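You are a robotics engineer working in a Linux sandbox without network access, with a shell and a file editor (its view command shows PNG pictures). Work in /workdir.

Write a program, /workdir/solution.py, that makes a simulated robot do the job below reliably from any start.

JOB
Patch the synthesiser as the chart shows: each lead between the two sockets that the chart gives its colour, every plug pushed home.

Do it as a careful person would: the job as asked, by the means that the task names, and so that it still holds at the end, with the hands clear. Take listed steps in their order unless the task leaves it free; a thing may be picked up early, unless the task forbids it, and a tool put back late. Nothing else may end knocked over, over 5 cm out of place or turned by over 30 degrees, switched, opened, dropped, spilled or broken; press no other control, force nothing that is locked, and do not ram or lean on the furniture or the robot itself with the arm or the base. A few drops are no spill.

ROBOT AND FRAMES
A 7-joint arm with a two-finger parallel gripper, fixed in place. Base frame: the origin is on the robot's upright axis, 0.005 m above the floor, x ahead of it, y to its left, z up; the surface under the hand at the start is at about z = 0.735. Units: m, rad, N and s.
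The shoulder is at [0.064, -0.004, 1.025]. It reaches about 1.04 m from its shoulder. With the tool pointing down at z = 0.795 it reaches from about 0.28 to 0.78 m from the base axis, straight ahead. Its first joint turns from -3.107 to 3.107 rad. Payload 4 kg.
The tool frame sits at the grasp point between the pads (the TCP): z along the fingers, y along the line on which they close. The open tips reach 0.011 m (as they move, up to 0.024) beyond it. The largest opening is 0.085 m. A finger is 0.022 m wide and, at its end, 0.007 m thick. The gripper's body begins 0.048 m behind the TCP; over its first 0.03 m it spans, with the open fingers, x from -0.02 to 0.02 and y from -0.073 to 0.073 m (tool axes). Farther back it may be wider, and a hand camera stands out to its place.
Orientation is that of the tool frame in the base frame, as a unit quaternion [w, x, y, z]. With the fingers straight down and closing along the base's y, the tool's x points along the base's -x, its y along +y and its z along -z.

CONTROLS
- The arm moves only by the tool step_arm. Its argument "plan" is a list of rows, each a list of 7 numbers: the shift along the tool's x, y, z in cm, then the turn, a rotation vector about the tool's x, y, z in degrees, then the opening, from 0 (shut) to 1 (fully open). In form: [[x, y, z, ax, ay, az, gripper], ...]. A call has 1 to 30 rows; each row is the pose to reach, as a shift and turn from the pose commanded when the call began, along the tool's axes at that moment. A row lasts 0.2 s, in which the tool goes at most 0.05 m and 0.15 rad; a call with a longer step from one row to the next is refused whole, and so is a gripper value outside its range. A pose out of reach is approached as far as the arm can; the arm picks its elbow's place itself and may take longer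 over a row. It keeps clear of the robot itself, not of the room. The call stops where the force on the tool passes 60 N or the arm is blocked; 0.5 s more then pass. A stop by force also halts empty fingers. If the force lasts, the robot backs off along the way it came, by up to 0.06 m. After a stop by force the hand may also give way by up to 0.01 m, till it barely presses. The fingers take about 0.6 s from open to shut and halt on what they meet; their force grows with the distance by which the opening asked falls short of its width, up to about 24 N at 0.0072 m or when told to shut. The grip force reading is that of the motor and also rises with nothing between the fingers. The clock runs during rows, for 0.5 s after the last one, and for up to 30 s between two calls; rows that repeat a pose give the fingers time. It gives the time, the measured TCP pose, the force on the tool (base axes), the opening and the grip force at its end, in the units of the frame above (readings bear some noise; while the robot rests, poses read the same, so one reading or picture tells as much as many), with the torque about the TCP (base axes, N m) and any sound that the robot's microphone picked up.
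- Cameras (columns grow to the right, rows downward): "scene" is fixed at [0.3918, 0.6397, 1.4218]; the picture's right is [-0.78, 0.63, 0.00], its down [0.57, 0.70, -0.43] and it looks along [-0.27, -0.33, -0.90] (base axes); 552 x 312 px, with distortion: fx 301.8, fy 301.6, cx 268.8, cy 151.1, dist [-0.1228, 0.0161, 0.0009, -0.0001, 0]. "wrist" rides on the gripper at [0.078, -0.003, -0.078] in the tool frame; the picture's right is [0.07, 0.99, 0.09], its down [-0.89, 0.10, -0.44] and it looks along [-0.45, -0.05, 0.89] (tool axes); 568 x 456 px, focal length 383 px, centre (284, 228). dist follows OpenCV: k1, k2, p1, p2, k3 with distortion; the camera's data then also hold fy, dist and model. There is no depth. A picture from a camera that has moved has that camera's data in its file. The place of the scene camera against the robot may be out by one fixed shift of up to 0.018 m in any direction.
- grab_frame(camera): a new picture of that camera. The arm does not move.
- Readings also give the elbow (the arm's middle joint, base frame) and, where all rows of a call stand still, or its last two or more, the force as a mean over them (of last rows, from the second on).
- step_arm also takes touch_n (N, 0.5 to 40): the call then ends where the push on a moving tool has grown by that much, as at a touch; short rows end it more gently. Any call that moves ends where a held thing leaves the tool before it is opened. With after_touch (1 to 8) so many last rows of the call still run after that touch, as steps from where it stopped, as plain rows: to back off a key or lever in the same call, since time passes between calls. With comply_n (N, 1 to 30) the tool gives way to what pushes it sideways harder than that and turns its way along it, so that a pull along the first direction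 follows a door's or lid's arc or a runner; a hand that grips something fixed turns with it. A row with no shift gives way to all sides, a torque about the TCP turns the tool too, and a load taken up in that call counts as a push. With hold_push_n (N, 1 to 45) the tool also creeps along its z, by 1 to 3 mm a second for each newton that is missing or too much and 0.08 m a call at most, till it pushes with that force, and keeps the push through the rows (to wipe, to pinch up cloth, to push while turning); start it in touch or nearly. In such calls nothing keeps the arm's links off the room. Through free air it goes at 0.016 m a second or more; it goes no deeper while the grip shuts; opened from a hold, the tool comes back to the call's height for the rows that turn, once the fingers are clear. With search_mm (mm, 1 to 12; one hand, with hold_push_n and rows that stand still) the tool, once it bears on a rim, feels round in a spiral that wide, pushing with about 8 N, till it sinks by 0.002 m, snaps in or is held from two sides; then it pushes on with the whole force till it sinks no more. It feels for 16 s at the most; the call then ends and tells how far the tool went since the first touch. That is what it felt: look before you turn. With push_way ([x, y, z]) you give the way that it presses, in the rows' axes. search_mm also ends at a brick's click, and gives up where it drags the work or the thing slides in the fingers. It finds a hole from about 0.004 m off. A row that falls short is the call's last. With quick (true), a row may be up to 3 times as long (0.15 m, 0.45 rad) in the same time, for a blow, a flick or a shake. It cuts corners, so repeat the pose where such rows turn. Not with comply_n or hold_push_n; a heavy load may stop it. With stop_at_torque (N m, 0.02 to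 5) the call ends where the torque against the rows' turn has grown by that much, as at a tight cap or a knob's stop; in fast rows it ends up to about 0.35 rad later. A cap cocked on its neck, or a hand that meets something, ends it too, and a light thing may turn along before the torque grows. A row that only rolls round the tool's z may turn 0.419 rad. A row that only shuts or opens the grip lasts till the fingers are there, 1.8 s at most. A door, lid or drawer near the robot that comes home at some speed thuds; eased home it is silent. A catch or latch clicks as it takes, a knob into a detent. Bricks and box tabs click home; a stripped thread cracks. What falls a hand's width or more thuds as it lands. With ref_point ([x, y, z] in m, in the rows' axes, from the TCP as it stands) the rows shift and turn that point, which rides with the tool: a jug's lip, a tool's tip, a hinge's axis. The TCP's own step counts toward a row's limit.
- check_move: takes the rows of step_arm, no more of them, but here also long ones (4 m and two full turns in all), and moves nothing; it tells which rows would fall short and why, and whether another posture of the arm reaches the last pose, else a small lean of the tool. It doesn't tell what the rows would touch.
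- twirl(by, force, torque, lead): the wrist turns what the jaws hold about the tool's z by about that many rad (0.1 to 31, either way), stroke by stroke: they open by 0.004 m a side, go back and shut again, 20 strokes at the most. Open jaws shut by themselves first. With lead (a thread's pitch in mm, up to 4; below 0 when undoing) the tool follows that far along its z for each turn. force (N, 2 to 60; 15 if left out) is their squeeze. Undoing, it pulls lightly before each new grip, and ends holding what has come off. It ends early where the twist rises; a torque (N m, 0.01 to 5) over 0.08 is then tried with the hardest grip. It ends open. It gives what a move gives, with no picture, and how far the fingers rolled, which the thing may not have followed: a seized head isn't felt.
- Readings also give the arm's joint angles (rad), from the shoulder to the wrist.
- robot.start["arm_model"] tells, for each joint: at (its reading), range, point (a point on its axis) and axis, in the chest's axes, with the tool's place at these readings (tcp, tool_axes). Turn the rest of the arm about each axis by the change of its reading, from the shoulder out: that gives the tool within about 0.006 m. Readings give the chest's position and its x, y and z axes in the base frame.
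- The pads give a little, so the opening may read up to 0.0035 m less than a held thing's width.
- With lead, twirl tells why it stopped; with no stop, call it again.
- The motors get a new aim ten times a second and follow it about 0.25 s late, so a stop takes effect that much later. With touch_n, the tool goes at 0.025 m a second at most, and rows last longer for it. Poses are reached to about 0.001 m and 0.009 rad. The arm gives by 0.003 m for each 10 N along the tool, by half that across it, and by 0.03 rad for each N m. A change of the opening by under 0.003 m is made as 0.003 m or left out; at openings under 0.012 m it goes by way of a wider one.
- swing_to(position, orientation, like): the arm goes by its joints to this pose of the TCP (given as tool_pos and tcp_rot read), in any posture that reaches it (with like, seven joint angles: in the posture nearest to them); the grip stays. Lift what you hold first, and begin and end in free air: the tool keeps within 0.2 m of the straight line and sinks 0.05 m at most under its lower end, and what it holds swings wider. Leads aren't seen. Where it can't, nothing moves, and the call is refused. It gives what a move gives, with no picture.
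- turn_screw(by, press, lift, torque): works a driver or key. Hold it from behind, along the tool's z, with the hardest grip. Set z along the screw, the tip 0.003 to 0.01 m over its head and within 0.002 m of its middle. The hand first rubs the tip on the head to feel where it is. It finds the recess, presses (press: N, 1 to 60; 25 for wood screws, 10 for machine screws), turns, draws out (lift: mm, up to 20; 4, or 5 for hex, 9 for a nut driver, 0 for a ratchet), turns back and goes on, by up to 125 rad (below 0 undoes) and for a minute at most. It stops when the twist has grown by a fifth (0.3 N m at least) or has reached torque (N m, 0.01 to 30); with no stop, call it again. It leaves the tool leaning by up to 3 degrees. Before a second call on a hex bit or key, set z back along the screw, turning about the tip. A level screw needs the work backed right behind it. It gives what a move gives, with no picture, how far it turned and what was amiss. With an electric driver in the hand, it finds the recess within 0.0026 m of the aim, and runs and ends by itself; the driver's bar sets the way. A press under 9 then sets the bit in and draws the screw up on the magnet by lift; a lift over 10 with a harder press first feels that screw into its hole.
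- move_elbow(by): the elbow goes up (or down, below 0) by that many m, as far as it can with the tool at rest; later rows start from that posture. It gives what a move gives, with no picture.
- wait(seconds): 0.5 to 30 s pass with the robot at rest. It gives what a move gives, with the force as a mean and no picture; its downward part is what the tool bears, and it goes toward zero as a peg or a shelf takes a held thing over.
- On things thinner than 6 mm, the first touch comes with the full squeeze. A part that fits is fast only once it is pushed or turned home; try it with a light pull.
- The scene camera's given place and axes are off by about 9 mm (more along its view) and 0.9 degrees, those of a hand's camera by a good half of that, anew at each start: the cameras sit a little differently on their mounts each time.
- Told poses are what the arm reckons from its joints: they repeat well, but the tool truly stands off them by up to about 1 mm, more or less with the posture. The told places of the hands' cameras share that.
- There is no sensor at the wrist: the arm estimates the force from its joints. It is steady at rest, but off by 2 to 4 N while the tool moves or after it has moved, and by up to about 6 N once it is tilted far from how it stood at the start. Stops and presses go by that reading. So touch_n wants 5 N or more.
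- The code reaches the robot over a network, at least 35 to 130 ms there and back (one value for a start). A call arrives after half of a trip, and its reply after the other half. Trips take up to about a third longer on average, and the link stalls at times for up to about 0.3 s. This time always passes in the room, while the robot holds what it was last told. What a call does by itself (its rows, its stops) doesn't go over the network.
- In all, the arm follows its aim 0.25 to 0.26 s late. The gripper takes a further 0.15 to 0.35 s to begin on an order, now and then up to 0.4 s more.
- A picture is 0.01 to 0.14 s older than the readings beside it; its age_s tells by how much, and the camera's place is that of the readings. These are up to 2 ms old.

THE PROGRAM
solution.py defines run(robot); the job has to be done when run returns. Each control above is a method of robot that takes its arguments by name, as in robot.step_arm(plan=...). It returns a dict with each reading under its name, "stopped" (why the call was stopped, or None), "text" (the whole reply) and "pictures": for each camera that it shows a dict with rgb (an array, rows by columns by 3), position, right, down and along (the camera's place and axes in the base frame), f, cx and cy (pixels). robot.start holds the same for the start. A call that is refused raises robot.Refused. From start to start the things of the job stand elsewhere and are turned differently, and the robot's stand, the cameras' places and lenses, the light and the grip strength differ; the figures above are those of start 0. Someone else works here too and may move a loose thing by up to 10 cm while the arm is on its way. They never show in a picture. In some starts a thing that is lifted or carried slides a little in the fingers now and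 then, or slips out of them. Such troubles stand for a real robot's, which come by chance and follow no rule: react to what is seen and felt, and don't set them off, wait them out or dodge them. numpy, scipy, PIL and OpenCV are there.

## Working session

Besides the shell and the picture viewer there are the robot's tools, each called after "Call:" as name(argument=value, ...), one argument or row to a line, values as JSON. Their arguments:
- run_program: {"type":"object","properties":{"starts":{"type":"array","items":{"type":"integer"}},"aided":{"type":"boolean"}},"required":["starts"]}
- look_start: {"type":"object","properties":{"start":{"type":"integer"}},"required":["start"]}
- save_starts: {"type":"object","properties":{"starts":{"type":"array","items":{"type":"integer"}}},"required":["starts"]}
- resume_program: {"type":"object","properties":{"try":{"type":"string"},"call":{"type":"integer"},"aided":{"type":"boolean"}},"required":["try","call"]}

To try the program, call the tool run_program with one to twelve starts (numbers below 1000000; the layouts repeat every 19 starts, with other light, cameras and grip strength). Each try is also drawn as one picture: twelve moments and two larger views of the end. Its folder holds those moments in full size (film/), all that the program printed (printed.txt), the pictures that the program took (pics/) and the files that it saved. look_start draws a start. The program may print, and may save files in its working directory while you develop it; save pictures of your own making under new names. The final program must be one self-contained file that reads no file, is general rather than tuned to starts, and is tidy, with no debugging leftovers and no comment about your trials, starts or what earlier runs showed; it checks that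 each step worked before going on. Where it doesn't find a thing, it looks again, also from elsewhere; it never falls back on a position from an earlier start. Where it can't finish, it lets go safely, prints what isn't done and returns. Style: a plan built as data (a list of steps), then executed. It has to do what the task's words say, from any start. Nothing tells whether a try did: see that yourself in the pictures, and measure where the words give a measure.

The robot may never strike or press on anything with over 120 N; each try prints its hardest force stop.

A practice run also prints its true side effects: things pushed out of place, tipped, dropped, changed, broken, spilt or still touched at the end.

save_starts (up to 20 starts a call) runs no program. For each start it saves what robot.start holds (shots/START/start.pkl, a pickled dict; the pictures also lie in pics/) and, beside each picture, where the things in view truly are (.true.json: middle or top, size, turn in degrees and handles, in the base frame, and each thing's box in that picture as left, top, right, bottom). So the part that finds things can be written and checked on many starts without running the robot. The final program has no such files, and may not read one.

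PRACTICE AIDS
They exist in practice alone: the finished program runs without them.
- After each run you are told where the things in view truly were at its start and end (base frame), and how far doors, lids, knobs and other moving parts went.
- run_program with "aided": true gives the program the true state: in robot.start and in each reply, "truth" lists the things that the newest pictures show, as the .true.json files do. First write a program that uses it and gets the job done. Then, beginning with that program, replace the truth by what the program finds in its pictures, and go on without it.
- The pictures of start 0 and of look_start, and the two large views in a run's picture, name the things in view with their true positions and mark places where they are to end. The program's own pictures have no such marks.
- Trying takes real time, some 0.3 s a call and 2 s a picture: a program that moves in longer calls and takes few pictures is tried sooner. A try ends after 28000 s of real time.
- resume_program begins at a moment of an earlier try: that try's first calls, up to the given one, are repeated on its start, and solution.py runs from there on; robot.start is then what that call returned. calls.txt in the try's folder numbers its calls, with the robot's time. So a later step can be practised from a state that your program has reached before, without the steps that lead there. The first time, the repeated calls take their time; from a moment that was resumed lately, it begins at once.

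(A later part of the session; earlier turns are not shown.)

```bash
cd /workdir && cat src/50_job.py src/60_run.py
```

```text
# ------------------------------------------------------------------ skills

class Patcher:
    """The skills of which the plan is made, and what they have found out so far."""

    def __init__(self, robot):
        self.robot = robot
        self.arm = Arm(robot)
        self.correction = Pose(np.zeros(3), np.eye(3))
        mount = self.arm.pose.inverse().then(View(robot.start["pictures"]["wrist"], self.correction).told)
        self.planner = Planner(self.arm, mount)
        self.ground = None
        self.patch = {}
        self.held = None  # the plug in the fingers, as it last lay
        self.grip = None

    @property
    def room(self):
        return self.planner.room

    # Looking

    def snap(self):
        view = View(self.robot.grab_frame(camera="wrist")["pictures"]["wrist"], self.correction)
        if self.arm.opening > 0.02:
            view.hide_fingers(self.arm.pose, min(self.arm.width, FULL_OPENING))
        if self.room:
            view.add_backdrop(self.room.panel.pose.out(KEYS_FRONT))
        return view

    def travel(self, goal, posture, opening):
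        """Take the empty hand up, across and down to a pose in free air."""
        arm = self.arm
        balls = hand_balls(round(max(opening, arm.opening), 3))
        for _ in range(4):
            flight = self.planner.flight(goal, posture, balls)
            if flight is None:
                break
            start, end, joints = flight
            if start is not arm.aim:
                arm.move(start)
                continue
            arm.swing(end, joints)
            if opening != arm.opening:
                arm.fingers(opening)
            if end is not goal:
                arm.go(goal, stride=0.03)
            return
        raise Trouble("the hand found no way there")

    def look(self, shots, top):
        """Take a view for each shot (camera place, target); none if they are out of reach."""
        views = []
        for pose, posture in self.planner.viewpoints(shots, top) or []:
            self.travel(pose, posture, FULL_OPENING)
            views.append(self.snap())
        return views

    def find_synth(self):
        shoulder, height = self.arm.kinematics.shoulder * [1, 1, 0], (TABLE_Z + CASE_HEIGHT) * UP
        ahead = bearing(self.arm.pose.p - shoulder)
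        spots = [shoulder + reach * heading(ahead + angle * DEG) + height
                 for reach in (0.5, 0.68, 0.35) for angle in (0, 45, -45, 90, -90)]
        for _ in range(len(spots)):
            spot = spots.pop(0)
            out = level(spot - shoulder)
            for view in self.look([(spot + 0.45 * UP - 0.03 * out, spot)], out):
                points = view.on_plane(find_rings(view, height[2]), height)
                panel = guess_panel(points, shoulder)
                if panel:
                    self.planner.room = Room(panel)
                    return
                if len(points) > 1 and np.linalg.norm(np.median(points, axis=0) - spot) > 0.04:
                    spots.insert(0, np.median(points, axis=0))
        raise Trouble("no synthesiser was seen")

    def measure_panel(self):
        panel = self.room.panel
        out, views = level(panel.pose.p - self.arm.kinematics.shoulder), []
        for yaw, tilt in np.array([(0, 10), (-80, -20), (-125, 42), (0, 35), (80, -20), (125, 42)]) * DEG:
            top = turn(yaw * UP) @ out
            views += self.look([(panel.pose.p + 0.3 * (np.cos(tilt) * UP + np.sin(tilt) * top), panel.pose.p)], top)
        panel, self.correction = calibrate(views, panel)
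        self.planner.room = Room(panel)
        self.ground = Ground(self.room)

    def study_chart(self):
        panel, readings = self.room.panel, {}
        target = panel.pose.out(CHART_PLACE)
        for aside, glance in ((0.1, 0), (-0.1, 0), (-0.15, -0.12), (0, -0.12), (0, 0.12), (0.15, 0.12), (0.25, 0), (-0.25, 0)):
            place = target + panel.pose.R @ [aside, -0.27, 0.36]
            for view in self.look([(place, target + glance * panel.right)], panel.back):
                found = read_chart(view, panel)
                if not found:
                    continue
                marks = tuple((colour, cell) for cell, (_, colour) in found.items() if colour)
                readings.setdefault(marks, []).append((view, found))
                if len(readings[marks]) == 2:
                    self.room.chart = locate_chart(readings[marks], panel)
                    self.patch = {colour: [cell for name, cell in marks if name == colour] for colour, _ in marks}
                    return
        raise Trouble("the chart could not be read")

    def look_down(self, spot, height, spread, top, aside=0):
        """Three views of a spot, from the corners of a triangle above it."""
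        steps = [spread * heading(bearing(top) + angle * DEG) for angle in np.array([120, 0, -120]) + 50 * self.planner.setbacks]
        return self.look([(spot + height * UP + aside + step, spot + 0.4 * step) for step in steps], top)

    def overview(self, u, v):
        """Look down on a part of the table and note the plugs that lie there."""
        panel = self.room.panel
        self.note(self.look_down(panel.pose.out([u, v, 0]), 0.38, 0.08, panel.back), self.patch)

    def note(self, views, colours):
        """Bring the list of loose plugs up to date with these views; return those that they show."""
        room = self.room
        if not views:
            return []
        self.ground.update(views)
        least = GOOD_MATCH - 0.08 * min(self.planner.setbacks, 3)
        seen = [self.laid_flat(plug) for colour in filter(self.unplugged, colours)
                for plug in find_plugs(views, colour, room, least)[:self.unplugged(colour)]]
        unseen = [plug for plug in room.loose if plug.colour not in colours
                  or not all(view.sees(plug.at(np.array([-0.03, 0.02]))).all() for view in views)]
        unseen = [plug for plug in unseen if all(other.distance(plug.middle) > 0.01 for other in seen)]
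        room.loose = [plug for colour in self.patch
                      for plug in [p for p in seen + unseen if p.colour == colour][:self.unplugged(colour)]]
        return seen

    def unplugged(self, colour):
        return 2 - sum(plug.colour == colour for plug in self.room.seated.values())

    def laid_flat(self, plug):
        """The same plug, set on its ground if it was seen to lie about there."""
        if abs(plug.axis[2]) < 4.5 * DEG:
            plug = Plug.about(plug.colour, plug.middle, level(plug.axis))
        points = plug.at(np.array([-0.032, 0, PIN_LENGTH - PIN_RADIUS]))
        gap = (points[:, 2] - [BODY_RADIUS, BODY_RADIUS, PIN_RADIUS] - self.room.ground(points)).min()
        return plug._replace(shoulder=plug.shoulder - gap * UP) if abs(gap) < 0.007 else plug

    def survey(self):
        near = np.sign(self.room.panel.pose.into(self.arm.aim.p)[0])
        for side in (near, -near):
            self.overview(0.33 * side, -0.01)

    def close_look(self, plug):
        """The plugs of this one's colour that near views of its place show."""
        room = self.room
        ring = np.array([heading(angle) for angle in np.arange(8) * 45 * DEG])
        by_wall = plug.middle[2] < room.panel.z and room.case_distance(plug.middle) < 0.04
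        aside = 0.06 * by_wall * unit(room.case_distance(plug.middle + 0.01 * ring) @ ring)
        return self.note(self.look_down(plug.middle, 0.27, 0.06, level(plug.axis), aside), [plug.colour])

    def sightings(self, colour):
        """Look for the loose plugs of a lead, where they are likeliest first; yield those of each close look."""
        for place in (None, *SEARCH_PLACES):
            if place:
                self.overview(*place)
            examined = []
            for _ in range(2):
                known = [plug for plug in self.room.loose if plug.colour == colour and not any(plug is p for p in examined)]
                if known:
                    plug = min(known, key=lambda plug: getattr(self.planner.grasp(plug, SLANTS[:1]), "cost", np.inf))
                    seen = self.close_look(plug)
                    examined += [plug, *seen]
                    yield from [seen] if seen else []
            if any(plug.colour == colour for plug in self.room.loose) and len(examined) > 1:
                return

    # Handling

    @property
    def holding(self):
        return self.arm.opening == 0 and 0.011 < self.arm.width < 0.0155

    def check_hold(self):
        if not self.holding:
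            raise Trouble("the fingers do not hold the plug")

    def slide_in_hand(self, grip):
        """This grip, corrected by how far the pin is seen to stick out."""
        slide = slide_between_pads(self.snap(), self.held.colour, self.arm.pose.then(grip.plug))
        return grip._replace(slide=grip.slide + slide)

    def clear_sockets(self, colour, cells):
        """Look whether another lead's cord lies on one of these sockets, and wipe it aside."""
        room, arm = self.room, self.arm
        sockets = room.panel.socket(cells)
        for _ in range(4):
            views = self.look_down(sockets.mean(0), 0.33, 0.1, room.panel.back, -0.05 * room.panel.back)
            for socket in sockets if views else []:
                cords = cords_near(views, socket, set(HUES) - {colour})
                covered = (np.linalg.norm((cords - socket)[:, :2], axis=1) < BODY_RADIUS + 0.003).sum() > 3
                wipe = covered and self.planner.wipe(socket, cords)
                if wipe:
                    (hover, *stroke, away), posture = wipe
                    self.travel(hover, posture, 0)
                    arm.move(stroke[0], touch_n=8)
                    arm.move(stroke[1], touch_n=10)
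                    arm.go(away)
                    break
            else:
                return

    def pick(self, colour, slants):
        """Find a loose plug of this colour and close the fingers on it."""
        plugs = []
        for plugs in self.sightings(colour):
            grasps = [(self.planner.grasp(plug, slants, self.ground.margins(HUES, plug)), plug) for plug in plugs]
            grasp, plug = min(grasps, key=lambda pair: getattr(pair[0], "cost", np.inf))
            if grasp:
                return self.take(plug, grasp)
        raise Trouble("the plug lies where the fingers cannot reach it" if plugs else "the plug was not found")

    def take(self, plug, grasp):
        arm = self.arm
        self.travel(grasp.hover, grasp.joints, grasp.opening)
        arm.go(grasp.hover.towards(grasp.pose, 0.6), stride=0.02)
        if not arm.move(grasp.pose, touch_n=10) and arm.pose.steps_to(grasp.pose, 0.003, 0.05) > 1:
            raise Trouble("the fingers met something on their way down")
        arm.settle(grasp.pose)
        arm.fingers(0)
        self.check_hold()
        self.held = plug
        self.grip = self.slide_in_hand(Grip.on(plug, arm.pose))

    def take_seated(self, cell):
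        plug = self.room.seated.pop(cell)
        grasp = self.planner.grasp(plug, SLANTS[:1])
        self.room.seated[cell] = plug
        if grasp is None:
            raise Trouble("the fingers cannot reach the plug in its socket")
        self.take(plug, grasp)

    def lay_down(self, slant):
        """Carry the held plug to a spot where it can be gripped at this slant."""
        room = self.room
        rest = self.planner.rest(self.held, self.grip, slant, self.ground.margins(HUES, self.held))
        if rest is None:
            raise Trouble("there is no free spot on which to lay the plug")
        room.loose = [plug for plug in room.loose if plug is not self.held] + [rest.plug]
        self.held = rest.plug
        self.arm.go(*rest.path, stride=0.02)
        self.check_hold()
        self.arm.move(rest.path[-1].shifted(-0.025 * UP), touch_n=12)

    def regrip(self, slant):
        """Lay the held plug down and swivel the loosened fingers round it to this slant."""
        arm = self.arm
        self.lay_down(slant)
        plug, grip = self.held, self.grip._replace(depth=min(self.grip.depth, GRIP_DEPTH))
        self.grip = self.slide_in_hand(grip)
        for opening in (arm.width + 0.002, 0.02, 0.02, 0.02):
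            arm.fingers(opening)
            plug = plug._replace(shoulder=plug.at(self.grip.slide - grip.slide))
            turning = swivel(plug, self.grip, slant)
            arm.go(*turning)
            arm.settle(turning[-1])
            arm.fingers(0)
            grip = Grip.on(plug, arm.pose)
            self.grip = self.slide_in_hand(grip)
            if self.grip.firm or arm.width < 0.003:
                return self.check_hold()
        raise Trouble("the plug keeps sliding in the fingers")

    def haul(self):
        """Lift a whole lead by the held plug and bring it over the spot for its other one; return the way on."""
        room, colour = self.room, self.held.colour
        for _, cell, spot, other in self.planner.layouts(colour, self.patch[colour], self.ground)[:60]:
            entry = self.planner.haul(cell, self.grip, spot)
            if entry:
                self.ground.leads.pop(colour, None)
                self.arm.go(*entry.haul, stride=0.022)
                room.loose = [plug for plug in room.loose if plug.colour != colour] + [other]
                self.held = other._replace(shoulder=other.shoulder + 0.08 * room.panel.back)
                self.robot.wait(seconds=4)
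                return entry
        return None

    def find_entry(self, cells, slants):
        """The held plug's way to one of these sockets, regripping it if need be."""
        for slant in (*reversed(slants), None):
            if self.grip.firm and self.grip.angle < slants[-1] + 4 * DEG:
                entry = self.haul() if len(cells) == 2 else self.planner.entry(cells[0], self.grip)
                if entry:
                    return entry
            if slant and not (self.grip.firm and self.grip.angle < slant + 4 * DEG):
                self.regrip(slant)
        raise Trouble("the hand has no way to the socket")

    def insert(self, entry):
        """Carry the held plug to its socket, feel for the hole and push the plug home."""
        arm, room, socket = self.arm, self.room, self.room.panel.socket(entry.cell)
        arm.go(*entry.path, stride=0.01 if entry.haul else 0.02)
        self.check_hold()
        self.grip = self.slide_in_hand(self.grip)
        home = self.grip.tool(socket, -UP, entry.side)
        for ahead, aside in PROBES:
            offset = ahead * entry.side + aside * np.cross(entry.side, UP)
            above = home.shifted(offset + (PIN_LENGTH + 0.004) * UP)
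            arm.move(above, touch_n=7)
            arm.settle(above)
            arm.move(home.shifted(offset + 0.02 * UP), touch_n=7)
            self.check_hold()
            if arm.pose.p[2] - home.p[2] < 0.024:
                break
            arm.go(above)
        else:
            raise Trouble("the pin did not find the socket")
        if not self.push(home.shifted(offset / 2)) and self.pull(25):
            raise Trouble("the plug did not snap in")
        room.seated[entry.cell] = Plug(self.held.colour, socket, -UP)
        room.loose = [plug for plug in room.loose if self.unplugged(plug.colour)]
        self.let_go()

    def push(self, home):
        """Push the held plug down, harder each time; tell whether it was heard to snap in."""
        arm, snaps, give = self.arm, self.arm.snaps, np.zeros(3)
        for force in PUSHES:
            target = home.shifted(give - (0.004 + force / 2000) * UP)
            arm.send([arm.aim.towards(target, share) for share in (0.3, 0.6, 0.85, 1)], touch_n=force)
            if arm.snaps > snaps:
                return True
            give += np.clip(arm.force * [1, 1, 0] / 4000, -0.002, 0.002)
        return False

    def pull(self, force):
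        """Draw the held plug up out of its socket; tell whether it came."""
        arm, start = self.arm, self.arm.pose
        for rise in (0.012, 0.025, 0.04, 0.045):
            arm.move(start.shifted(rise * UP), touch_n=force)
            if not self.holding:
                return False
        return arm.pose.p[2] - start.p[2] > PIN_LENGTH

    def let_go(self):
        """Open the fingers a little and draw the hand back and up."""
        arm = self.arm
        arm.aim = arm.pose
        arm.fingers(max(0.024, min(arm.width + 0.008, FULL_OPENING)))
        self.held = None
        back = arm.aim.shifted(-0.04 * arm.aim.R[:, 2])
        arm.move(back, back.shifted(0.1 * UP), stride=0.025)

    def plug_in(self, colour, count):
        """Go on until so many plugs of this lead are in their sockets."""
        while 2 - self.unplugged(colour) < count:
            cells = [cell for cell in self.patch[colour] if cell not in self.room.seated]
            slants = self.planner.slants(cells[0]) if len(cells) == 1 else SLANTS[:1]
            self.clear_sockets(colour, cells)
            self.pick(colour, slants)
            self.insert(self.find_entry(cells, slants))

    def start_over(self, colour, count):
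        """Where a lead's loose plug cannot be had, pull out its other one and lay the lead anew."""
        if self.unplugged(colour) == 1:
            cell = next(cell for cell in self.patch[colour] if cell in self.room.seated)
            self.take_seated(cell)
            if not self.pull(40):
                raise Trouble("the plug does not come out")
            del self.room.seated[cell]
            self.insert(self.find_entry(self.patch[colour], SLANTS[:1]))
        self.plug_in(colour, count)

    def inspect(self):
        """Look at the plugs from the front; feel for any that is not seen, and press it home."""
        panel, doubtful = self.room.panel, dict(self.room.seated)
        for u, v in ((0, -0.24), (-0.14, -0.22), (0.14, -0.22), (0.27, -0.1), (-0.27, -0.1), (-0.07, -0.17), (0.07, -0.17)):
            if doubtful:
                views = self.look([(panel.pose.out([u, v, 0.22]), panel.pose.out([0.2 * u, 0, 0]))], -panel.pose.R @ [u, v, 0])
                doubtful = {cell: plug for cell, plug in doubtful.items() if not stands_in_socket(views, plug)}
        for cell in doubtful:
            try:
                self.take_seated(cell)
                self.arm.move(self.arm.aim.shifted(-0.025 * UP), touch_n=30)
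            except Trouble:
                if self.arm.width < 0.006:
                    del self.room.seated[cell]
            self.let_go()

    def withdraw(self):
        """Take the hand well clear of the leads."""
        panel = self.room.panel
        if not self.look([(panel.pose.out([0, -0.15, 0.42]), panel.pose.p)], panel.back):
            raise Trouble("the hand found no place to wait")

    def recover(self):
        """After a trouble: set down whatever is held and take the hand up."""
        arm, room = self.arm, self.room
        if room is None:
            return
        if self.held and self.holding and not any(self.held is plug for plug in room.seated.values()):
            if room.clearance([arm.pose], self.grip.balls) > 0.005 or room.ground(arm.pose.p) > room.table:
                try:
                    self.lay_down(self.grip.angle)
                except (Trouble, self.robot.Refused):
                    arm.move(arm.pose.shifted(-max(room.clearance([arm.pose], self.grip.balls), 0) * UP), touch_n=8)
        if arm.opening < 0.02 or room.clearance([arm.pose], hand_balls(0.024)) < 0.05:
            self.let_go()


# -------------------------------------------------------------------- plan

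Step = namedtuple("Step", "name tries arguments", defaults=[()])

PREPARATION = [
    Step("find the synthesiser", [Patcher.find_synth] * 2),
    Step("measure its panel", [Patcher.measure_panel] * 3),
    Step("read the chart", [Patcher.study_chart] * 2),
]
FINISH = [
    Step("check that the plugs are home", [Patcher.inspect] * 2),
    Step("take the hand clear", [Patcher.withdraw] * 2),
]
ROUNDS = 3


def patching_steps(patcher):
    """The steps for each lead that is not in yet, from the back of the panel to its front."""
    steps, patch = [], patcher.patch
    for colour in sorted(filter(patcher.unplugged, patch), key=lambda c: -sum(10 * row + column for column, row in patch[c])):
        steps += [
            Step("look over the table", [Patcher.survey] * 2),
            Step(f"plug in one end of the {colour} lead", [Patcher.plug_in] * 5, (colour, 1)),
            Step(f"plug in the other end of the {colour} lead", ([Patcher.plug_in] * 3 + [Patcher.start_over]) * 2, (colour, 2)),
        ]
    return steps


def execute(patcher, steps):
    """Carry out the steps; return those that failed at every try."""
    failed = []
    for step in steps:
        for setbacks, skill in enumerate(step.tries):
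            patcher.planner.setbacks = setbacks
            try:
                skill(patcher, *step.arguments)
                break
            except (Trouble, patcher.robot.Refused) as trouble:
                print(f"{step.name}: {trouble}")
                patcher.recover()
        else:
            failed.append(step)
    return failed


def run(robot):
    patcher = Patcher(robot)
    for step in PREPARATION:
        if execute(patcher, [step]):
            print(f"Not done: no lead is patched, as the robot could not {step.name}")
            return
    for _ in range(ROUNDS):
        failed = execute(patcher, patching_steps(patcher) + FINISH)
        if not patching_steps(patcher):
            break
    for colour in filter(patcher.unplugged, patcher.patch):
        print(f"Not done: the {colour} lead has {patcher.unplugged(colour)} plug(s) out")
    for step in FINISH:
        if step in failed:
            print("Not done:", step.name)
```

```bash
cd /workdir && cat src/40_plan.py src/25_room.py
```

```text
# ---------------------------------------------------------------- planning

class Grip(namedtuple("Grip", "angle depth slide", defaults=[0.0])):
    """How a plug sits between the pads.

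    `angle` lies between fingers and pin, `depth` is how far the fingertips reach
    past the plug's axis, and `slide` how much farther than usual the pin sticks out.
    """

    @classmethod
    def on(cls, plug, tool):
        """The grip that the tool in this pose has on a plug."""
        axis, middle = plug.axis @ tool.R, tool.into(plug.middle) - FINGER_REACH * UP
        angle = np.arctan2(axis[0], axis[2])
        return cls(angle, (middle @ turn([0, angle, 0]))[0] + PAD_HALF_WIDTH * abs(np.cos(angle)))

    @property
    def firm(self):
        """Whether the pads hold enough of the body, and end above its shoulder."""
        return self.depth > 0.004 and -0.003 < self.slide < 0.0065

    @property
    def plug(self):
        """The plug in the tool's frame: z along the pin, x towards the hand."""
        axes, cosine = turn([0, self.angle, 0]), np.cos(self.angle)
        shoulder = [self.depth - PAD_HALF_WIDTH * abs(cosine), 0, 0.017 - 0.006 * cosine + self.slide]
        return Pose(FINGER_REACH * UP + axes @ shoulder, axes)

    def tool(self, shoulder, axis, hand_side=UP):
        return Pose(shoulder, frame(axis, hand_side)).then(self.plug.inverse())

    @property
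    def balls(self):
        plug = [(*self.plug.out(along * UP), radius)
                for along, radius in ((0.027, 0.003), (0.012, 0.003), (-0.006, 0.007), (-0.028, 0.007), (-0.046, 0.004))]
        return np.vstack([hand_balls(2 * BODY_RADIUS), plug])


Grasp = namedtuple("Grasp", "cost grip pose hover joints opening")
Rest = namedtuple("Rest", "plug path")
Entry = namedtuple("Entry", "cell side haul path")


def swivel(plug, grip, slant):
    """The tool's path from this grip to a slanted one, round a plug that lies still."""
    count = 2 + int(abs(grip.angle - slant) / (8 * DEG))
    return [Grip(*values).tool(plug.shoulder, plug.axis) for values in np.linspace(grip, Grip(slant, GRIP_DEPTH), count)]


def dangling(plug):
    """Where the tip of a lead's other plug hangs when this one is held high."""
    back = -plug.R[:, 2]
    bend = np.arccos(-back[2]) / 2
    drop = CORD_LENGTH - 2 * CORD_BEND * (1 - np.cos(bend)) - PLUG_TAIL + PIN_LENGTH
    over = unit(level(back) + 2 * level(np.cross(plug.R[:, 1], UP)))
    return plug.out(PLUG_TAIL * UP) + 2 * CORD_BEND * np.sin(bend) * over - drop * UP


class Planner:
    """Chooses viewpoints, grips and paths that the arm can reach and that hit nothing."""

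    def __init__(self, arm, mount):
        self.arm = arm
        self.kinematics = arm.kinematics
        self.mount = mount
        self.room = None
        self.setbacks = 0
        self.random = np.random.default_rng(0)

    def whim(self, shape=None):
        """A random cost that grows with each setback, so that a failed choice is not made again and again."""
        return self.random.uniform(0, 0.5 * min(self.setbacks, 4), shape)

    def clear(self, poses, balls, gap, plugs=()):
        return self.room is None or self.room.clearance(poses, balls, plugs) > gap

    def ladder(self, pose, joints):
        """This pose and those straight above it that the arm reaches, each with its posture."""
        rungs = []
        while joints is not None and len(rungs) < 8:
            rungs.append((pose, joints))
            pose = pose.shifted(0.04 * UP)
            joints = self.kinematics.solve(pose, joints)
        return rungs

    def flight(self, goal, posture, balls):
        """The empty hand's way: the pose to rise to, and the pose and posture to swing to from there."""
        if self.room is None:
            return self.arm.aim, goal, posture
        gap = min(0.02, 0.8 * self.room.clearance([self.arm.aim, goal], balls))
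        pairs = itertools.product(self.ladder(self.arm.aim, self.arm.joints), self.ladder(goal, posture))
        best, widest = None, -np.inf
        for (start, joints), (end, posture) in sorted(pairs, key=lambda pair: pair[0][0].p[2] + pair[1][0].p[2]):
            path = self.kinematics.sweep(joints, posture)
            berth = self.room.cord_clearance(path, balls)
            if berth > widest and self.clear(path, balls, gap - 0.003):
                best, widest = (start, end, posture), berth
                if berth > 0:
                    break
        return best

    def route(self, start, joints, goal, posture, grip):
        """A free path for the held plug that ends near this posture, and the joints there; or None.

        The plug goes straight, while the hand turns as the joints would turn it.
        """
        point = grip.plug.p
        swing = [start, *self.kinematics.sweep(joints, posture)[1:-1], goal]
        line = np.linspace(start.out(point), goal.out(point), len(swing))
        gap = min(0.02, 0.8 * self.room.clearance([start, goal], grip.balls))
        for rise in (-1, 0, 0.04, 0.08, 0.14):
            places = np.maximum(line, [-np.inf, -np.inf, line[:, 2].max() + rise])
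            path = subdivide([start, *(pose.shifted(place - pose.out(point)) for pose, place in zip(swing, places)), goal], 0.03, 0.3)
            if self.clear(path, grip.balls, gap):
                trail = self.kinematics.follow(path, joints)
                if trail is not None:
                    return path, trail[-1]
        return None

    def camera_pose(self, place, target, top):
        """The tool's pose at which the camera sees the target above the fingers."""
        sight = target - place
        axes = frame(sight, np.cross(sight, top)) @ turn([-6 * DEG, 0, 0])
        return Pose(place, axes).then(self.mount.inverse())

    def viewpoints(self, shots, top):
        """Poses and postures for shots (camera place, target), with this way up if it can be."""
        out = level(shots[0][1] - self.kinematics.shoulder)
        distance, balls = np.linalg.norm(shots[0][1] - shots[0][0]), hand_balls(FULL_OPENING)
        options = itertools.product(np.arange(-180, 180, 20) * DEG, (0, -0.25, 0.25, -0.5, 0.5, -0.8), (0, -0.2, 0.15, 0.3, 0.5))
        for roll, lean, rise in sorted(options, key=lambda o: abs(o[0]) + 2 * abs(o[1]) + 3 * abs(o[2])):
            stops = []
            for place, target in shots:
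                pose = self.camera_pose(place + distance * (lean * out + rise * UP), target, turn(roll * UP) @ top)
                if not self.clear([pose], balls, 0.03) or self.room and self.room.cord_clearance([pose], balls) < 0.005:
                    break
                near = stops[-1][1] if stops else self.arm.joints
                postures = [q for q in self.kinematics.postures(pose) if self.kinematics.slack(q) > 0.1]
                if not postures or stops and abs(postures[0][6] - near[6]) > 2:
                    break
                stops.append((pose, min(postures, key=lambda q: abs(q[6] - near[6]))))
            else:
                return stops
        return None

    def grasp(self, plug, slants, margin=None):
        """The best way to take hold of this plug, or None; a grip at one of the slants saves a regrip."""
        room = self.room
        others = [other for other in room.loose if 0.01 < np.linalg.norm(other.middle - plug.middle) < 0.15]
        ground = room.ground(plug.middle)
        lying = plug.middle[2] - ground < BODY_RADIUS + 0.001
        angles = {35: 0.3, 45: 0.1, 55: 0, 72: 0.05, 90: 0.15, 105: 0.85, 118: 1.65}
        angles = {angle * DEG: cost + 1.5 * (angle * DEG not in slants) + self.whim() for angle, cost in angles.items()}
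        rolls = [8, 16] + [30, 45, 65] * (not lying) + [90, 120, 150, 180] * bool(plug.axis[2] < -0.85)
        rolls = np.array([0, *rolls, *(-roll for roll in rolls)]) * DEG
        options = [(cost + (5 if lying else 1.5) * abs(roll) + 5 * abs(skew), angle, roll, skew)
                   for angle, cost in angles.items() for roll in rolls for skew in np.array([0, -9, 9]) * DEG]
        depths = {0.008: 0, GRIP_DEPTH: 0.05, 0.005: 0.3, 0.0035: 0.8, 0.002: 1.1}
        best = None
        for cost, angle, roll, skew in sorted(options):
            if best and cost >= best.cost:
                break
            side = turn(roll * plug.axis) @ frame(plug.axis, UP - 0.01 * room.panel.back)[:, 0]
            axis = turn(skew * side) @ plug.axis
            fits = []
            for depth, slide, opening in itertools.product(depths, (0, 0.005, -0.007), (0.028, 0.021)):
                grip = Grip(angle, depth, slide)
                pose = grip.tool(plug.middle - BODY_MIDDLE * axis, axis, side)
                extra = depths[depth] + 100 * abs(slide) + 60 * (0.028 - opening) + 1.5 * (angle in slants and not grip.firm)
                if margin and pose.out(FINGER_REACH * UP)[2] < ground + 0.014:
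                    extra += self.pinching(pose, opening, margin)
                fits.append((cost + extra, grip, opening, pose))
            way = frame(np.cross(side, axis), UP)[:, 0]
            for total, grip, opening, pose in sorted(fits, key=lambda fit: fit[0]):
                if best and total >= best.cost:
                    break
                approach = [pose.shifted(rise * way) for rise in (0.05, 0.025, 0.01, 0)]
                if not self.clear(approach, hand_balls(opening), 0.0008 if angle in slants else 0.0015, others):
                    continue
                for joints in self.kinematics.postures(approach[0]):
                    trail = self.kinematics.follow(approach[-1:], joints)
                    if trail is not None:
                        strain = 8 * max(0.12 - min(map(self.kinematics.slack, (joints, *trail))), 0)
                        if best is None or total + strain < best.cost:
                            best = Grasp(total + strain, grip, pose, approach[0], joints, opening)
                break
        return best

    def pinching(self, pose, opening, margin):
        """A cost for the risk that the fingertips close on a cord beside the plug."""
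        tips = pose.out([(x, side * y, FINGER_REACH) for x in (-0.01, 0, 0.01) for side in (-1, 1)
                         for y in np.linspace(0.011, opening / 2 + 0.007, 4)])
        low = tips[:, 2] - self.room.ground(tips) < 0.0045
        return 2.0 * (low & (margin(tips) < 0.001)).any()

    def lifted(self):
        """The path that lifts a gripped plug off its ground, and the joints at its end."""
        for rise in (0.04, 0.02, 0):
            path = [self.arm.aim, self.arm.aim.shifted(rise * UP)]
            trail = self.kinematics.follow(path, self.arm.joints)
            if trail is not None:
                return path, trail[-1]
        return path, self.arm.joints

    def rest(self, plug, grip, slant, margin):
        """A free spot near this plug's place on which to lay it while the hand swivels to the slant; or None."""
        room = self.room
        steps = np.arange(-0.3, 0.3, 0.015)
        spots = plug.shoulder + np.array([(x, y, 0) for x in steps for y in steps]) @ room.panel.pose.R.T
        spots[:, 2] = room.ground(spots) + BODY_RADIUS
        spots = spots[margin(spots) > 0.012]
        turns = np.arange(-170, 171, 17) * DEG
        axes = np.array([heading(bearing(plug.axis) + angle) for angle in turns])
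        arcs = np.array([heading(bearing(plug.axis) + angle / 2) * np.sinc(angle / 2 / np.pi) for angle in turns])
        along, need = np.transpose([(0.03, 0.005), (0.015, 0.006), (0, 0.012), (-0.015, 0.016), (-0.03, 0.014), (-0.045, 0.005)])
        outline = spots[:, None, None] + along[:, None] * axes[:, None]
        if not len(outline):
            return None
        spare = (margin(outline.reshape(len(spots), -1, 3)).reshape(outline.shape[:3]) - need).min(2)
        tails = outline[:, :, -1]
        bend = np.linalg.norm((tails - plug.at(PLUG_TAIL) - 0.1 * (arcs - level(plug.axis)))[..., :2], axis=2)
        cost = 8 * bend + 0.5 * np.abs(turns) + 60 * np.maximum(0.02 - spare, 0) + self.whim(len(turns))
        cost += 2 * np.linalg.norm(tails - room.panel.pose.p, axis=2) + 4 * (room.ground(spots) > room.table)[:, None]
        cost += 15 * np.maximum(0.05 - room.cord_distance(tails - 0.09 * axes + 0.1 * UP, but=plug.colour), 0)
        cost[spare < 0] = np.inf
        for other in room.seated.values():
            if other.colour == plug.colour:
                reach = np.linalg.norm(tails - 0.05 * axes - other.shoulder, axis=2)
                cost += np.where(reach < 0.235, 40 * np.maximum(reach - 0.2, 0), np.inf)
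        lift, joints = self.lifted()
        barred = []
        for spot, way in zip(*np.unravel_index(np.argsort(cost, axis=None), cost.shape)):
            laid = Plug(plug.colour, spots[spot], axes[way])
            if cost[spot, way] > 15 or len(barred) > 400:
                break
            if any(way == other and np.linalg.norm(laid.shoulder - place) < span for other, place, span in barred):
                continue
            turning = swivel(laid, grip._replace(depth=min(grip.depth, GRIP_DEPTH)), slant)
            over, away = turning[0].shifted(0.025 * UP), turning[-1].shifted(0.03 * UP)
            if not self.clear([turning[0], turning[-1]], hand_balls(0.017), 0.0005):
                barred.append((way, laid.shoulder, 0.03))
                continue
            barred.append((way, laid.shoulder, 0.05))
            if not any(self.kinematics.slack(q) > 0.08 for q in self.kinematics.postures(turning[-1])):
                continue
            for posture in self.kinematics.postures(over):
                if abs(posture[6] - joints[6]) < 3.5:
                    found = self.route(lift[-1], joints, over, posture, grip)
                    if found and self.kinematics.follow([*turning, away], found[1]) is not None:
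                        return Rest(laid, lift + found[0])
        return None

    def sides(self, socket, grip, roll):
        """The sides from which the hand can work at a socket: (cost, side, hovering pose, posture)."""
        balls, options = hand_balls(0.024), []
        widest = 165 if grip.angle < 40 * DEG else 120
        for angle in np.arange(-widest, widest + 1, 15) * DEG:
            side = turn(angle * UP) @ -self.room.panel.back
            home = grip.tool(socket, -UP, side)
            over = home.shifted((PIN_LENGTH + 0.03) * UP)
            stroke = [over, home.shifted(0.03 * UP), home, home.shifted(-0.03 * home.R[:, 2])]
            if not self.clear(stroke, balls, 0.0005):
                continue
            for posture in self.kinematics.postures(over):
                trail = self.kinematics.follow(stroke, posture)
                if trail is not None:
                    strain = 8 * max(0.15 - min(map(self.kinematics.slack, trail)), 0)
                    cost = 12 * self.room.brushing(stroke, balls) + 0.4 * abs(angle) + strain + 0.5 * self.whim()
                    options.append((cost + 0.4 * abs(posture[6] - roll), side, over, posture))
        return sorted(options, key=lambda option: option[0])

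    def slants(self, cell):
        """The slants of the grip that leave the hand room at this socket."""
        socket = self.room.panel.socket(cell)
        return [SLANTS[0]] + [slant for slant in SLANTS[1:] if len(self.sides(socket, Grip(slant, GRIP_DEPTH), 0)) > 1]

    def entry(self, cell, grip):
        """The way of the held plug to just above its socket, or None."""
        socket = self.room.panel.socket(cell)
        lift, joints = self.lifted()
        for _, side, over, posture in self.sides(socket, grip, joints[6])[:8]:
            found = self.route(lift[-1], joints, over, posture, grip)
            if found and self.kinematics.follow([grip.tool(socket - 0.01 * UP, -UP, side)], found[1]) is not None:
                return Entry(cell, side, [], lift + found[0])
        return None

    def wipe(self, socket, cords):
        """A stroke of the shut fingers that pushes cords off a socket, and the posture to begin in; or None."""
        panel, offsets, options = self.room.panel, (cords - socket) * [1, 1, 0], []
        bulk = unit(offsets[np.linalg.norm(offsets, axis=1) < 0.022].mean(0))
        for angle, run_up, facing in itertools.product(np.arange(0, 360, 30) * DEG, (0.012, 0.022, 0.032, 0.045), range(4)):
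            way = turn(angle * UP) @ panel.right
            camera_side = turn(facing * 90 * DEG * UP) @ way
            cost = 3 * (np.linalg.norm(offsets + run_up * way, axis=1) < 0.012).any() + 10 * run_up + self.whim()
            cost += abs(way @ panel.back) - 0.7 * way @ bulk + 0.4 * abs(way @ camera_side) + 0.4 * camera_side @ panel.back
            options.append((cost, way, run_up, frame(-UP, camera_side)))
        for _, way, run_up, axes in sorted(options, key=lambda option: option[0]):
            low = [Pose(socket + step * way + (FINGER_REACH + 0.0012) * UP, axes) for step in (-run_up, 0.018)]
            stroke = [low[0].shifted(0.07 * UP), *low, low[1].shifted(0.07 * UP - 0.008 * way)]
            if self.clear([pose.shifted(0.002 * UP) for pose in subdivide(stroke)], hand_balls(0), 0.002):
                for posture in self.kinematics.postures(stroke[0]):
                    if self.kinematics.follow(stroke, posture) is not None:
                        return stroke, posture
        return None

    def aloft(self, place, roll):
        """A pose high over the table; the farther out it is, the more the fingers point outward."""
        out = (place - self.kinematics.shoulder) * [1, 1, 0]
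        tilt = np.interp(np.linalg.norm(out), [0.5, 0.8], [0.2, 0.8])
        return Pose(place, turn(tilt * np.cross(unit(out), UP)) @ frame(-UP, heading(bearing(out) + roll)))

    def haul(self, cell, grip, spot):
        """The way to a socket on which the lead hangs clear until its other plug lands on the spot; or None."""
        room, kinematics, socket = self.room, self.kinematics, self.room.panel.socket(cell)
        way = level(spot - socket)
        roll = np.clip(wrap(bearing(-way) - bearing(spot - 0.08 * way - kinematics.shoulder)), -2.4, 2.4)
        landing = self.aloft(spot + 0.35 * UP, roll)
        for _ in range(4):
            landing = self.aloft(landing.p + spot + 0.01 * way + 0.025 * UP - dangling(landing.then(grip.plug)), roll)
        lift, joints = self.lifted()
        height = landing.p[2] + room.panel.z - spot[2]
        first_roll = np.clip(joints[6] + wrap(kinematics.roll(lift[-1]) - joints[6]), -2.7, 2.7)
        for detour in (0, 0.05, 0.1):
            shares = np.linspace(0, 1, 16)
            places = np.linspace(lift[-1].p, landing.p, len(shares)) - np.outer(detour * np.sin(np.pi * shares), room.panel.back)
            places[:, 2] = height
            high = [self.aloft(place, first_roll + share * (roll - first_roll)) for place, share in zip(places, shares)]
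            tips = np.array([dangling(pose.then(grip.plug)) for pose in high[2:]])
            path = subdivide([lift[-1], *high, landing], 0.04, 0.3)
            if min(room.cord_distance(tips).min(), room.chart_distance(tips).min()) > 0 and self.clear(path, grip.balls, 0.002):
                break
        else:
            return None
        trail = kinematics.follow(path, joints)
        if trail is None:
            return None
        held = landing.then(grip.plug)
        facing = bearing(landing.p - kinematics.shoulder) + roll
        for (_, side, over, _), early in itertools.product(self.sides(socket, grip, roll)[:10], (0, 0.35, 0.7)):
            end, yaw = over.then(grip.plug).p, wrap(bearing(side) - facing)
            upright = [grip.tool(end + rise * (held.p - end), -UP, heading(facing + share * yaw))
                       for rise, share in np.linspace((0.5, early), (0, 1), 6)]
            descent = subdivide([landing, landing.shifted(-0.055 * way - 0.07 * UP), *upright], 0.03, 0.2)
            if abs(yaw) < 2.4 and self.clear(descent, grip.balls, 0.002):
                if kinematics.follow([*descent, grip.tool(socket - 0.01 * UP, -UP, side)], trail[-1]) is not None:
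                    return Entry(cell, side, lift + path, descent)
        return None

    def layouts(self, colour, cells, ground):
        """Which socket to fill first and where to lay the lead's other plug meanwhile, the best first."""
        room, options = self.room, []
        edges, clutter = ground.margins(), ground.margins(set(HUES) - {colour})
        scatter = np.random.default_rng(0).normal(size=(60, 3)) * [0.02, 0.02, 0]
        for (first, second), angle, distance in itertools.product(itertools.permutations(cells), np.arange(0, 360, 8) * DEG, (0.27, 0.31)):
            socket, way = room.panel.socket(first), heading(angle)
            spot = socket + distance * way
            spot[2] = room.ground(spot)
            plug = Plug(colour, spot - 0.015 * way + BODY_RADIUS * UP, way)
            edge = edges(plug.at(np.array([PLUG_TAIL, 0, PIN_LENGTH]))).min()
            if edge < 0.02 or room.chart_distance(spot) < 0.1:
                continue
            cost = 40 * max(0.07 - edge, 0) + 4 * np.clip(1 - clutter(plug.middle + scatter) / 0.035, 0, 1).mean()
            cost += 0.4 * abs(wrap(angle - bearing(room.panel.socket(second) - socket))) + 5 * abs(distance - 0.3)
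            cost += 10 * max(abs(np.linalg.norm((spot - self.kinematics.shoulder)[:2]) - 0.53) - 0.15, 0)
            cost += 2 * (room.cord_distance(np.linspace(socket, spot, 12) + 0.1 * UP) < 0).mean()
            cost += 25 * max(0.13 - room.case_distance(spot), 0)
            options.append((cost + 0.5 * np.linalg.norm(spot - self.arm.aim.p), first, spot, plug))
        return sorted(options, key=lambda option: option[0])


# --------------------------------------------------------------- clearance

class Plug(namedtuple("Plug", "colour shoulder axis")):
    """A plug; its axis points from the shoulder to the tip of the pin."""

    @classmethod
    def about(cls, colour, middle, axis):
        return cls(colour, middle - BODY_MIDDLE * axis, axis)

    def at(self, along):
        return self.shoulder + np.multiply.outer(along, self.axis)

    @property
    def middle(self):
        return self.at(BODY_MIDDLE)

    def distance(self, points):
        offsets = points - self.shoulder
        along = offsets @ self.axis
        aside = np.maximum((offsets ** 2).sum(-1) - along ** 2, 0)
        parts = (0, PIN_LENGTH - PIN_RADIUS, PIN_RADIUS), (-0.032, -0.003, BODY_RADIUS), (PLUG_TAIL, -0.032, 0.004)
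        return np.min([np.sqrt(aside + (along - np.clip(along, a, b)) ** 2) - radius for a, b, radius in parts], axis=0)


@functools.lru_cache(maxsize=None)
def hand_balls(opening):
    """Balls (x, y, z, radius), in the tool's frame, that fill the hand and the wrist."""
    w = 500 * opening
    short = 13 * (opening / FULL_OPENING) ** 3
    finger = [(x, w + 3.5, 20.5 - short, 3.5) for x in (-7.5, 0, 7.5)]
    finger += [(x, w + y, 23.5 - short, 0.5) for x in (-10.5, 10.5) for y in (0.5, 6.5)]
    finger += [(x, w + 5.5, z - short, 5.5) for x in (-5.5, 5.5) for z in (13, 6, -1, -8)]
    finger += [(x, w + y, z - short, 8) for x in (-7, 7) for y, z in ((5, -17), (15, -21))]
    for share in np.linspace(0, 1, 6):
        z = -(25 + short) * (1 - share) - 70 * share
        finger += [(x, (w + 24) * (1 - share) + 58 * share, z, 8) for x in (-7, 7)]
        finger += [(x, (w + 4) * (1 - share) + 13 * share, z, 8) for x in (-11, 11)]
    body = [(0, y, z, 21) for y in (-21, 0, 21) for z in (-70, -90)]
    body += [(29 * np.cos(a), 29 * np.sin(a), -112, 10) for a in np.arange(12) * 30 * DEG]
    body += [(-42, y, z, 15) for y in (-6, 6) for z in (-96, -112)]
    body += [(84, 0, -90, 24), (55, 0, -112, 14)] + [(68, y, -156, 17) for y in (-36, -12, 12, 36)]
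    body += [(0, 0, z, 42) for z in range(-140, -300, -30)] + [(0, 0, -310, 56)]
    return np.array(finger + [(x, -y, z, r) for x, y, z, r in finger] + body) / 1000


def box_distance(local, low, high):
    beyond = np.maximum(np.asarray(low) - local, local - np.asarray(high))
    return np.linalg.norm(np.maximum(beyond, 0), axis=-1) + np.minimum(beyond.max(-1), 0)


class Room:
    """What the hand has to keep clear of."""

    def __init__(self, panel):
        scale = np.mean(panel.pitch / SOCKET_PITCH)
        self.panel = panel
        self.span = scale * CASE_SPAN
        self.table = panel.z - scale * CASE_HEIGHT
        self.chart = None
        self.seated = {}
        self.loose = []

    def case_distance(self, points):
        local = self.panel.pose.into(points)
        local[..., 0] = np.abs(local[..., 0])
        (_, front), (side, back) = self.span
        return np.minimum(box_distance(local, [-side, front, -1], [side, back + REAR_FITTINGS, 0]),
                          box_distance(local, [side - CHEEK[0], front, -1], [side, back, CHEEK[1]]))

    def chart_distance(self, points):
        if self.chart is None:
            return box_distance(self.panel.pose.into(points), [-0.35, 0.2, -1], [0.35, 0.5, 0.2])
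        return self.chart.distance(points)

    def ground(self, points):
        """The height of what lies under these points."""
        flat = self.panel.pose.into(points)[..., :2]
        return np.where(((flat > self.span[0]) & (flat < self.span[1])).all(-1), self.panel.z, self.table)

    def distance(self, points, plugs=()):
        """How far the points are from the furniture, the seated plugs and the given ones."""
        gaps = [points[..., 2] - self.table, self.case_distance(points), self.chart_distance(points) - 0.008]
        gaps += [plug.distance(points) - 0.001 for plug in (*self.seated.values(), *plugs)]
        return np.min(gaps, axis=0)

    def may_hold_plug(self, points):
        flat = self.panel.pose.into(points)[..., :2]
        return (np.abs(flat) < WORK_AREA).all(-1) & (self.distance(points) > -0.001)

    def clearance(self, poses, balls, plugs=()):
        """The least gap round the balls; those far from the fingertips keep a wider berth."""
        centres = np.array([pose.out(balls[:, :3]) for pose in poses])
        berth = np.interp(balls[:, 2], [-0.14, -0.02, 0.015], [0.008, 0.001, 0])
        return (self.distance(centres, plugs) - balls[:, 3] - berth).min()

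    def cord_distance(self, points, but=None):
        """How far the points are from where the cords of the seated plugs arch through the air."""
        gaps = np.ones(np.shape(points)[:-1])
        for colour in {plug.colour for plug in self.seated.values()} - {but}:
            ends = [plug.at(PLUG_TAIL) for plug in (*self.seated.values(), *self.loose) if plug.colour == colour]
            half = np.linalg.norm((ends[-1] - ends[0])[:2]) / 2
            height = np.sqrt(max(CORD_LENGTH ** 2 / 4 - half ** 2, 0.01))
            arch = Pose((ends[0] + ends[-1]) / 2, turn(bearing(ends[-1] - ends[0]) * UP))
            gaps = np.minimum(gaps, box_distance(arch.into(points), [-half - 0.02, -0.04, -1], [half + 0.02, 0.04, height]))
        return gaps

    def cord_clearance(self, poses, balls):
        return (self.cord_distance(np.array([pose.out(balls[:, :3]) for pose in poses])) - balls[:, 3]).min()

    def brushing(self, poses, balls):
        """The length of the cords, as they rise from the seated plugs, that the balls touch."""
        if not self.seated:
            return 0
        cords = np.concatenate([plug.at(np.arange(PLUG_TAIL, -0.11, -0.01)) for plug in self.seated.values()])
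        gaps = np.min([np.linalg.norm(pose.into(cords)[:, None] - balls[:, :3], axis=2) - balls[:, 3]
                       for pose in poses], axis=(0, 2))
        return 0.01 * np.clip(1 - gaps / 0.015, 0, 1.5).sum()
```

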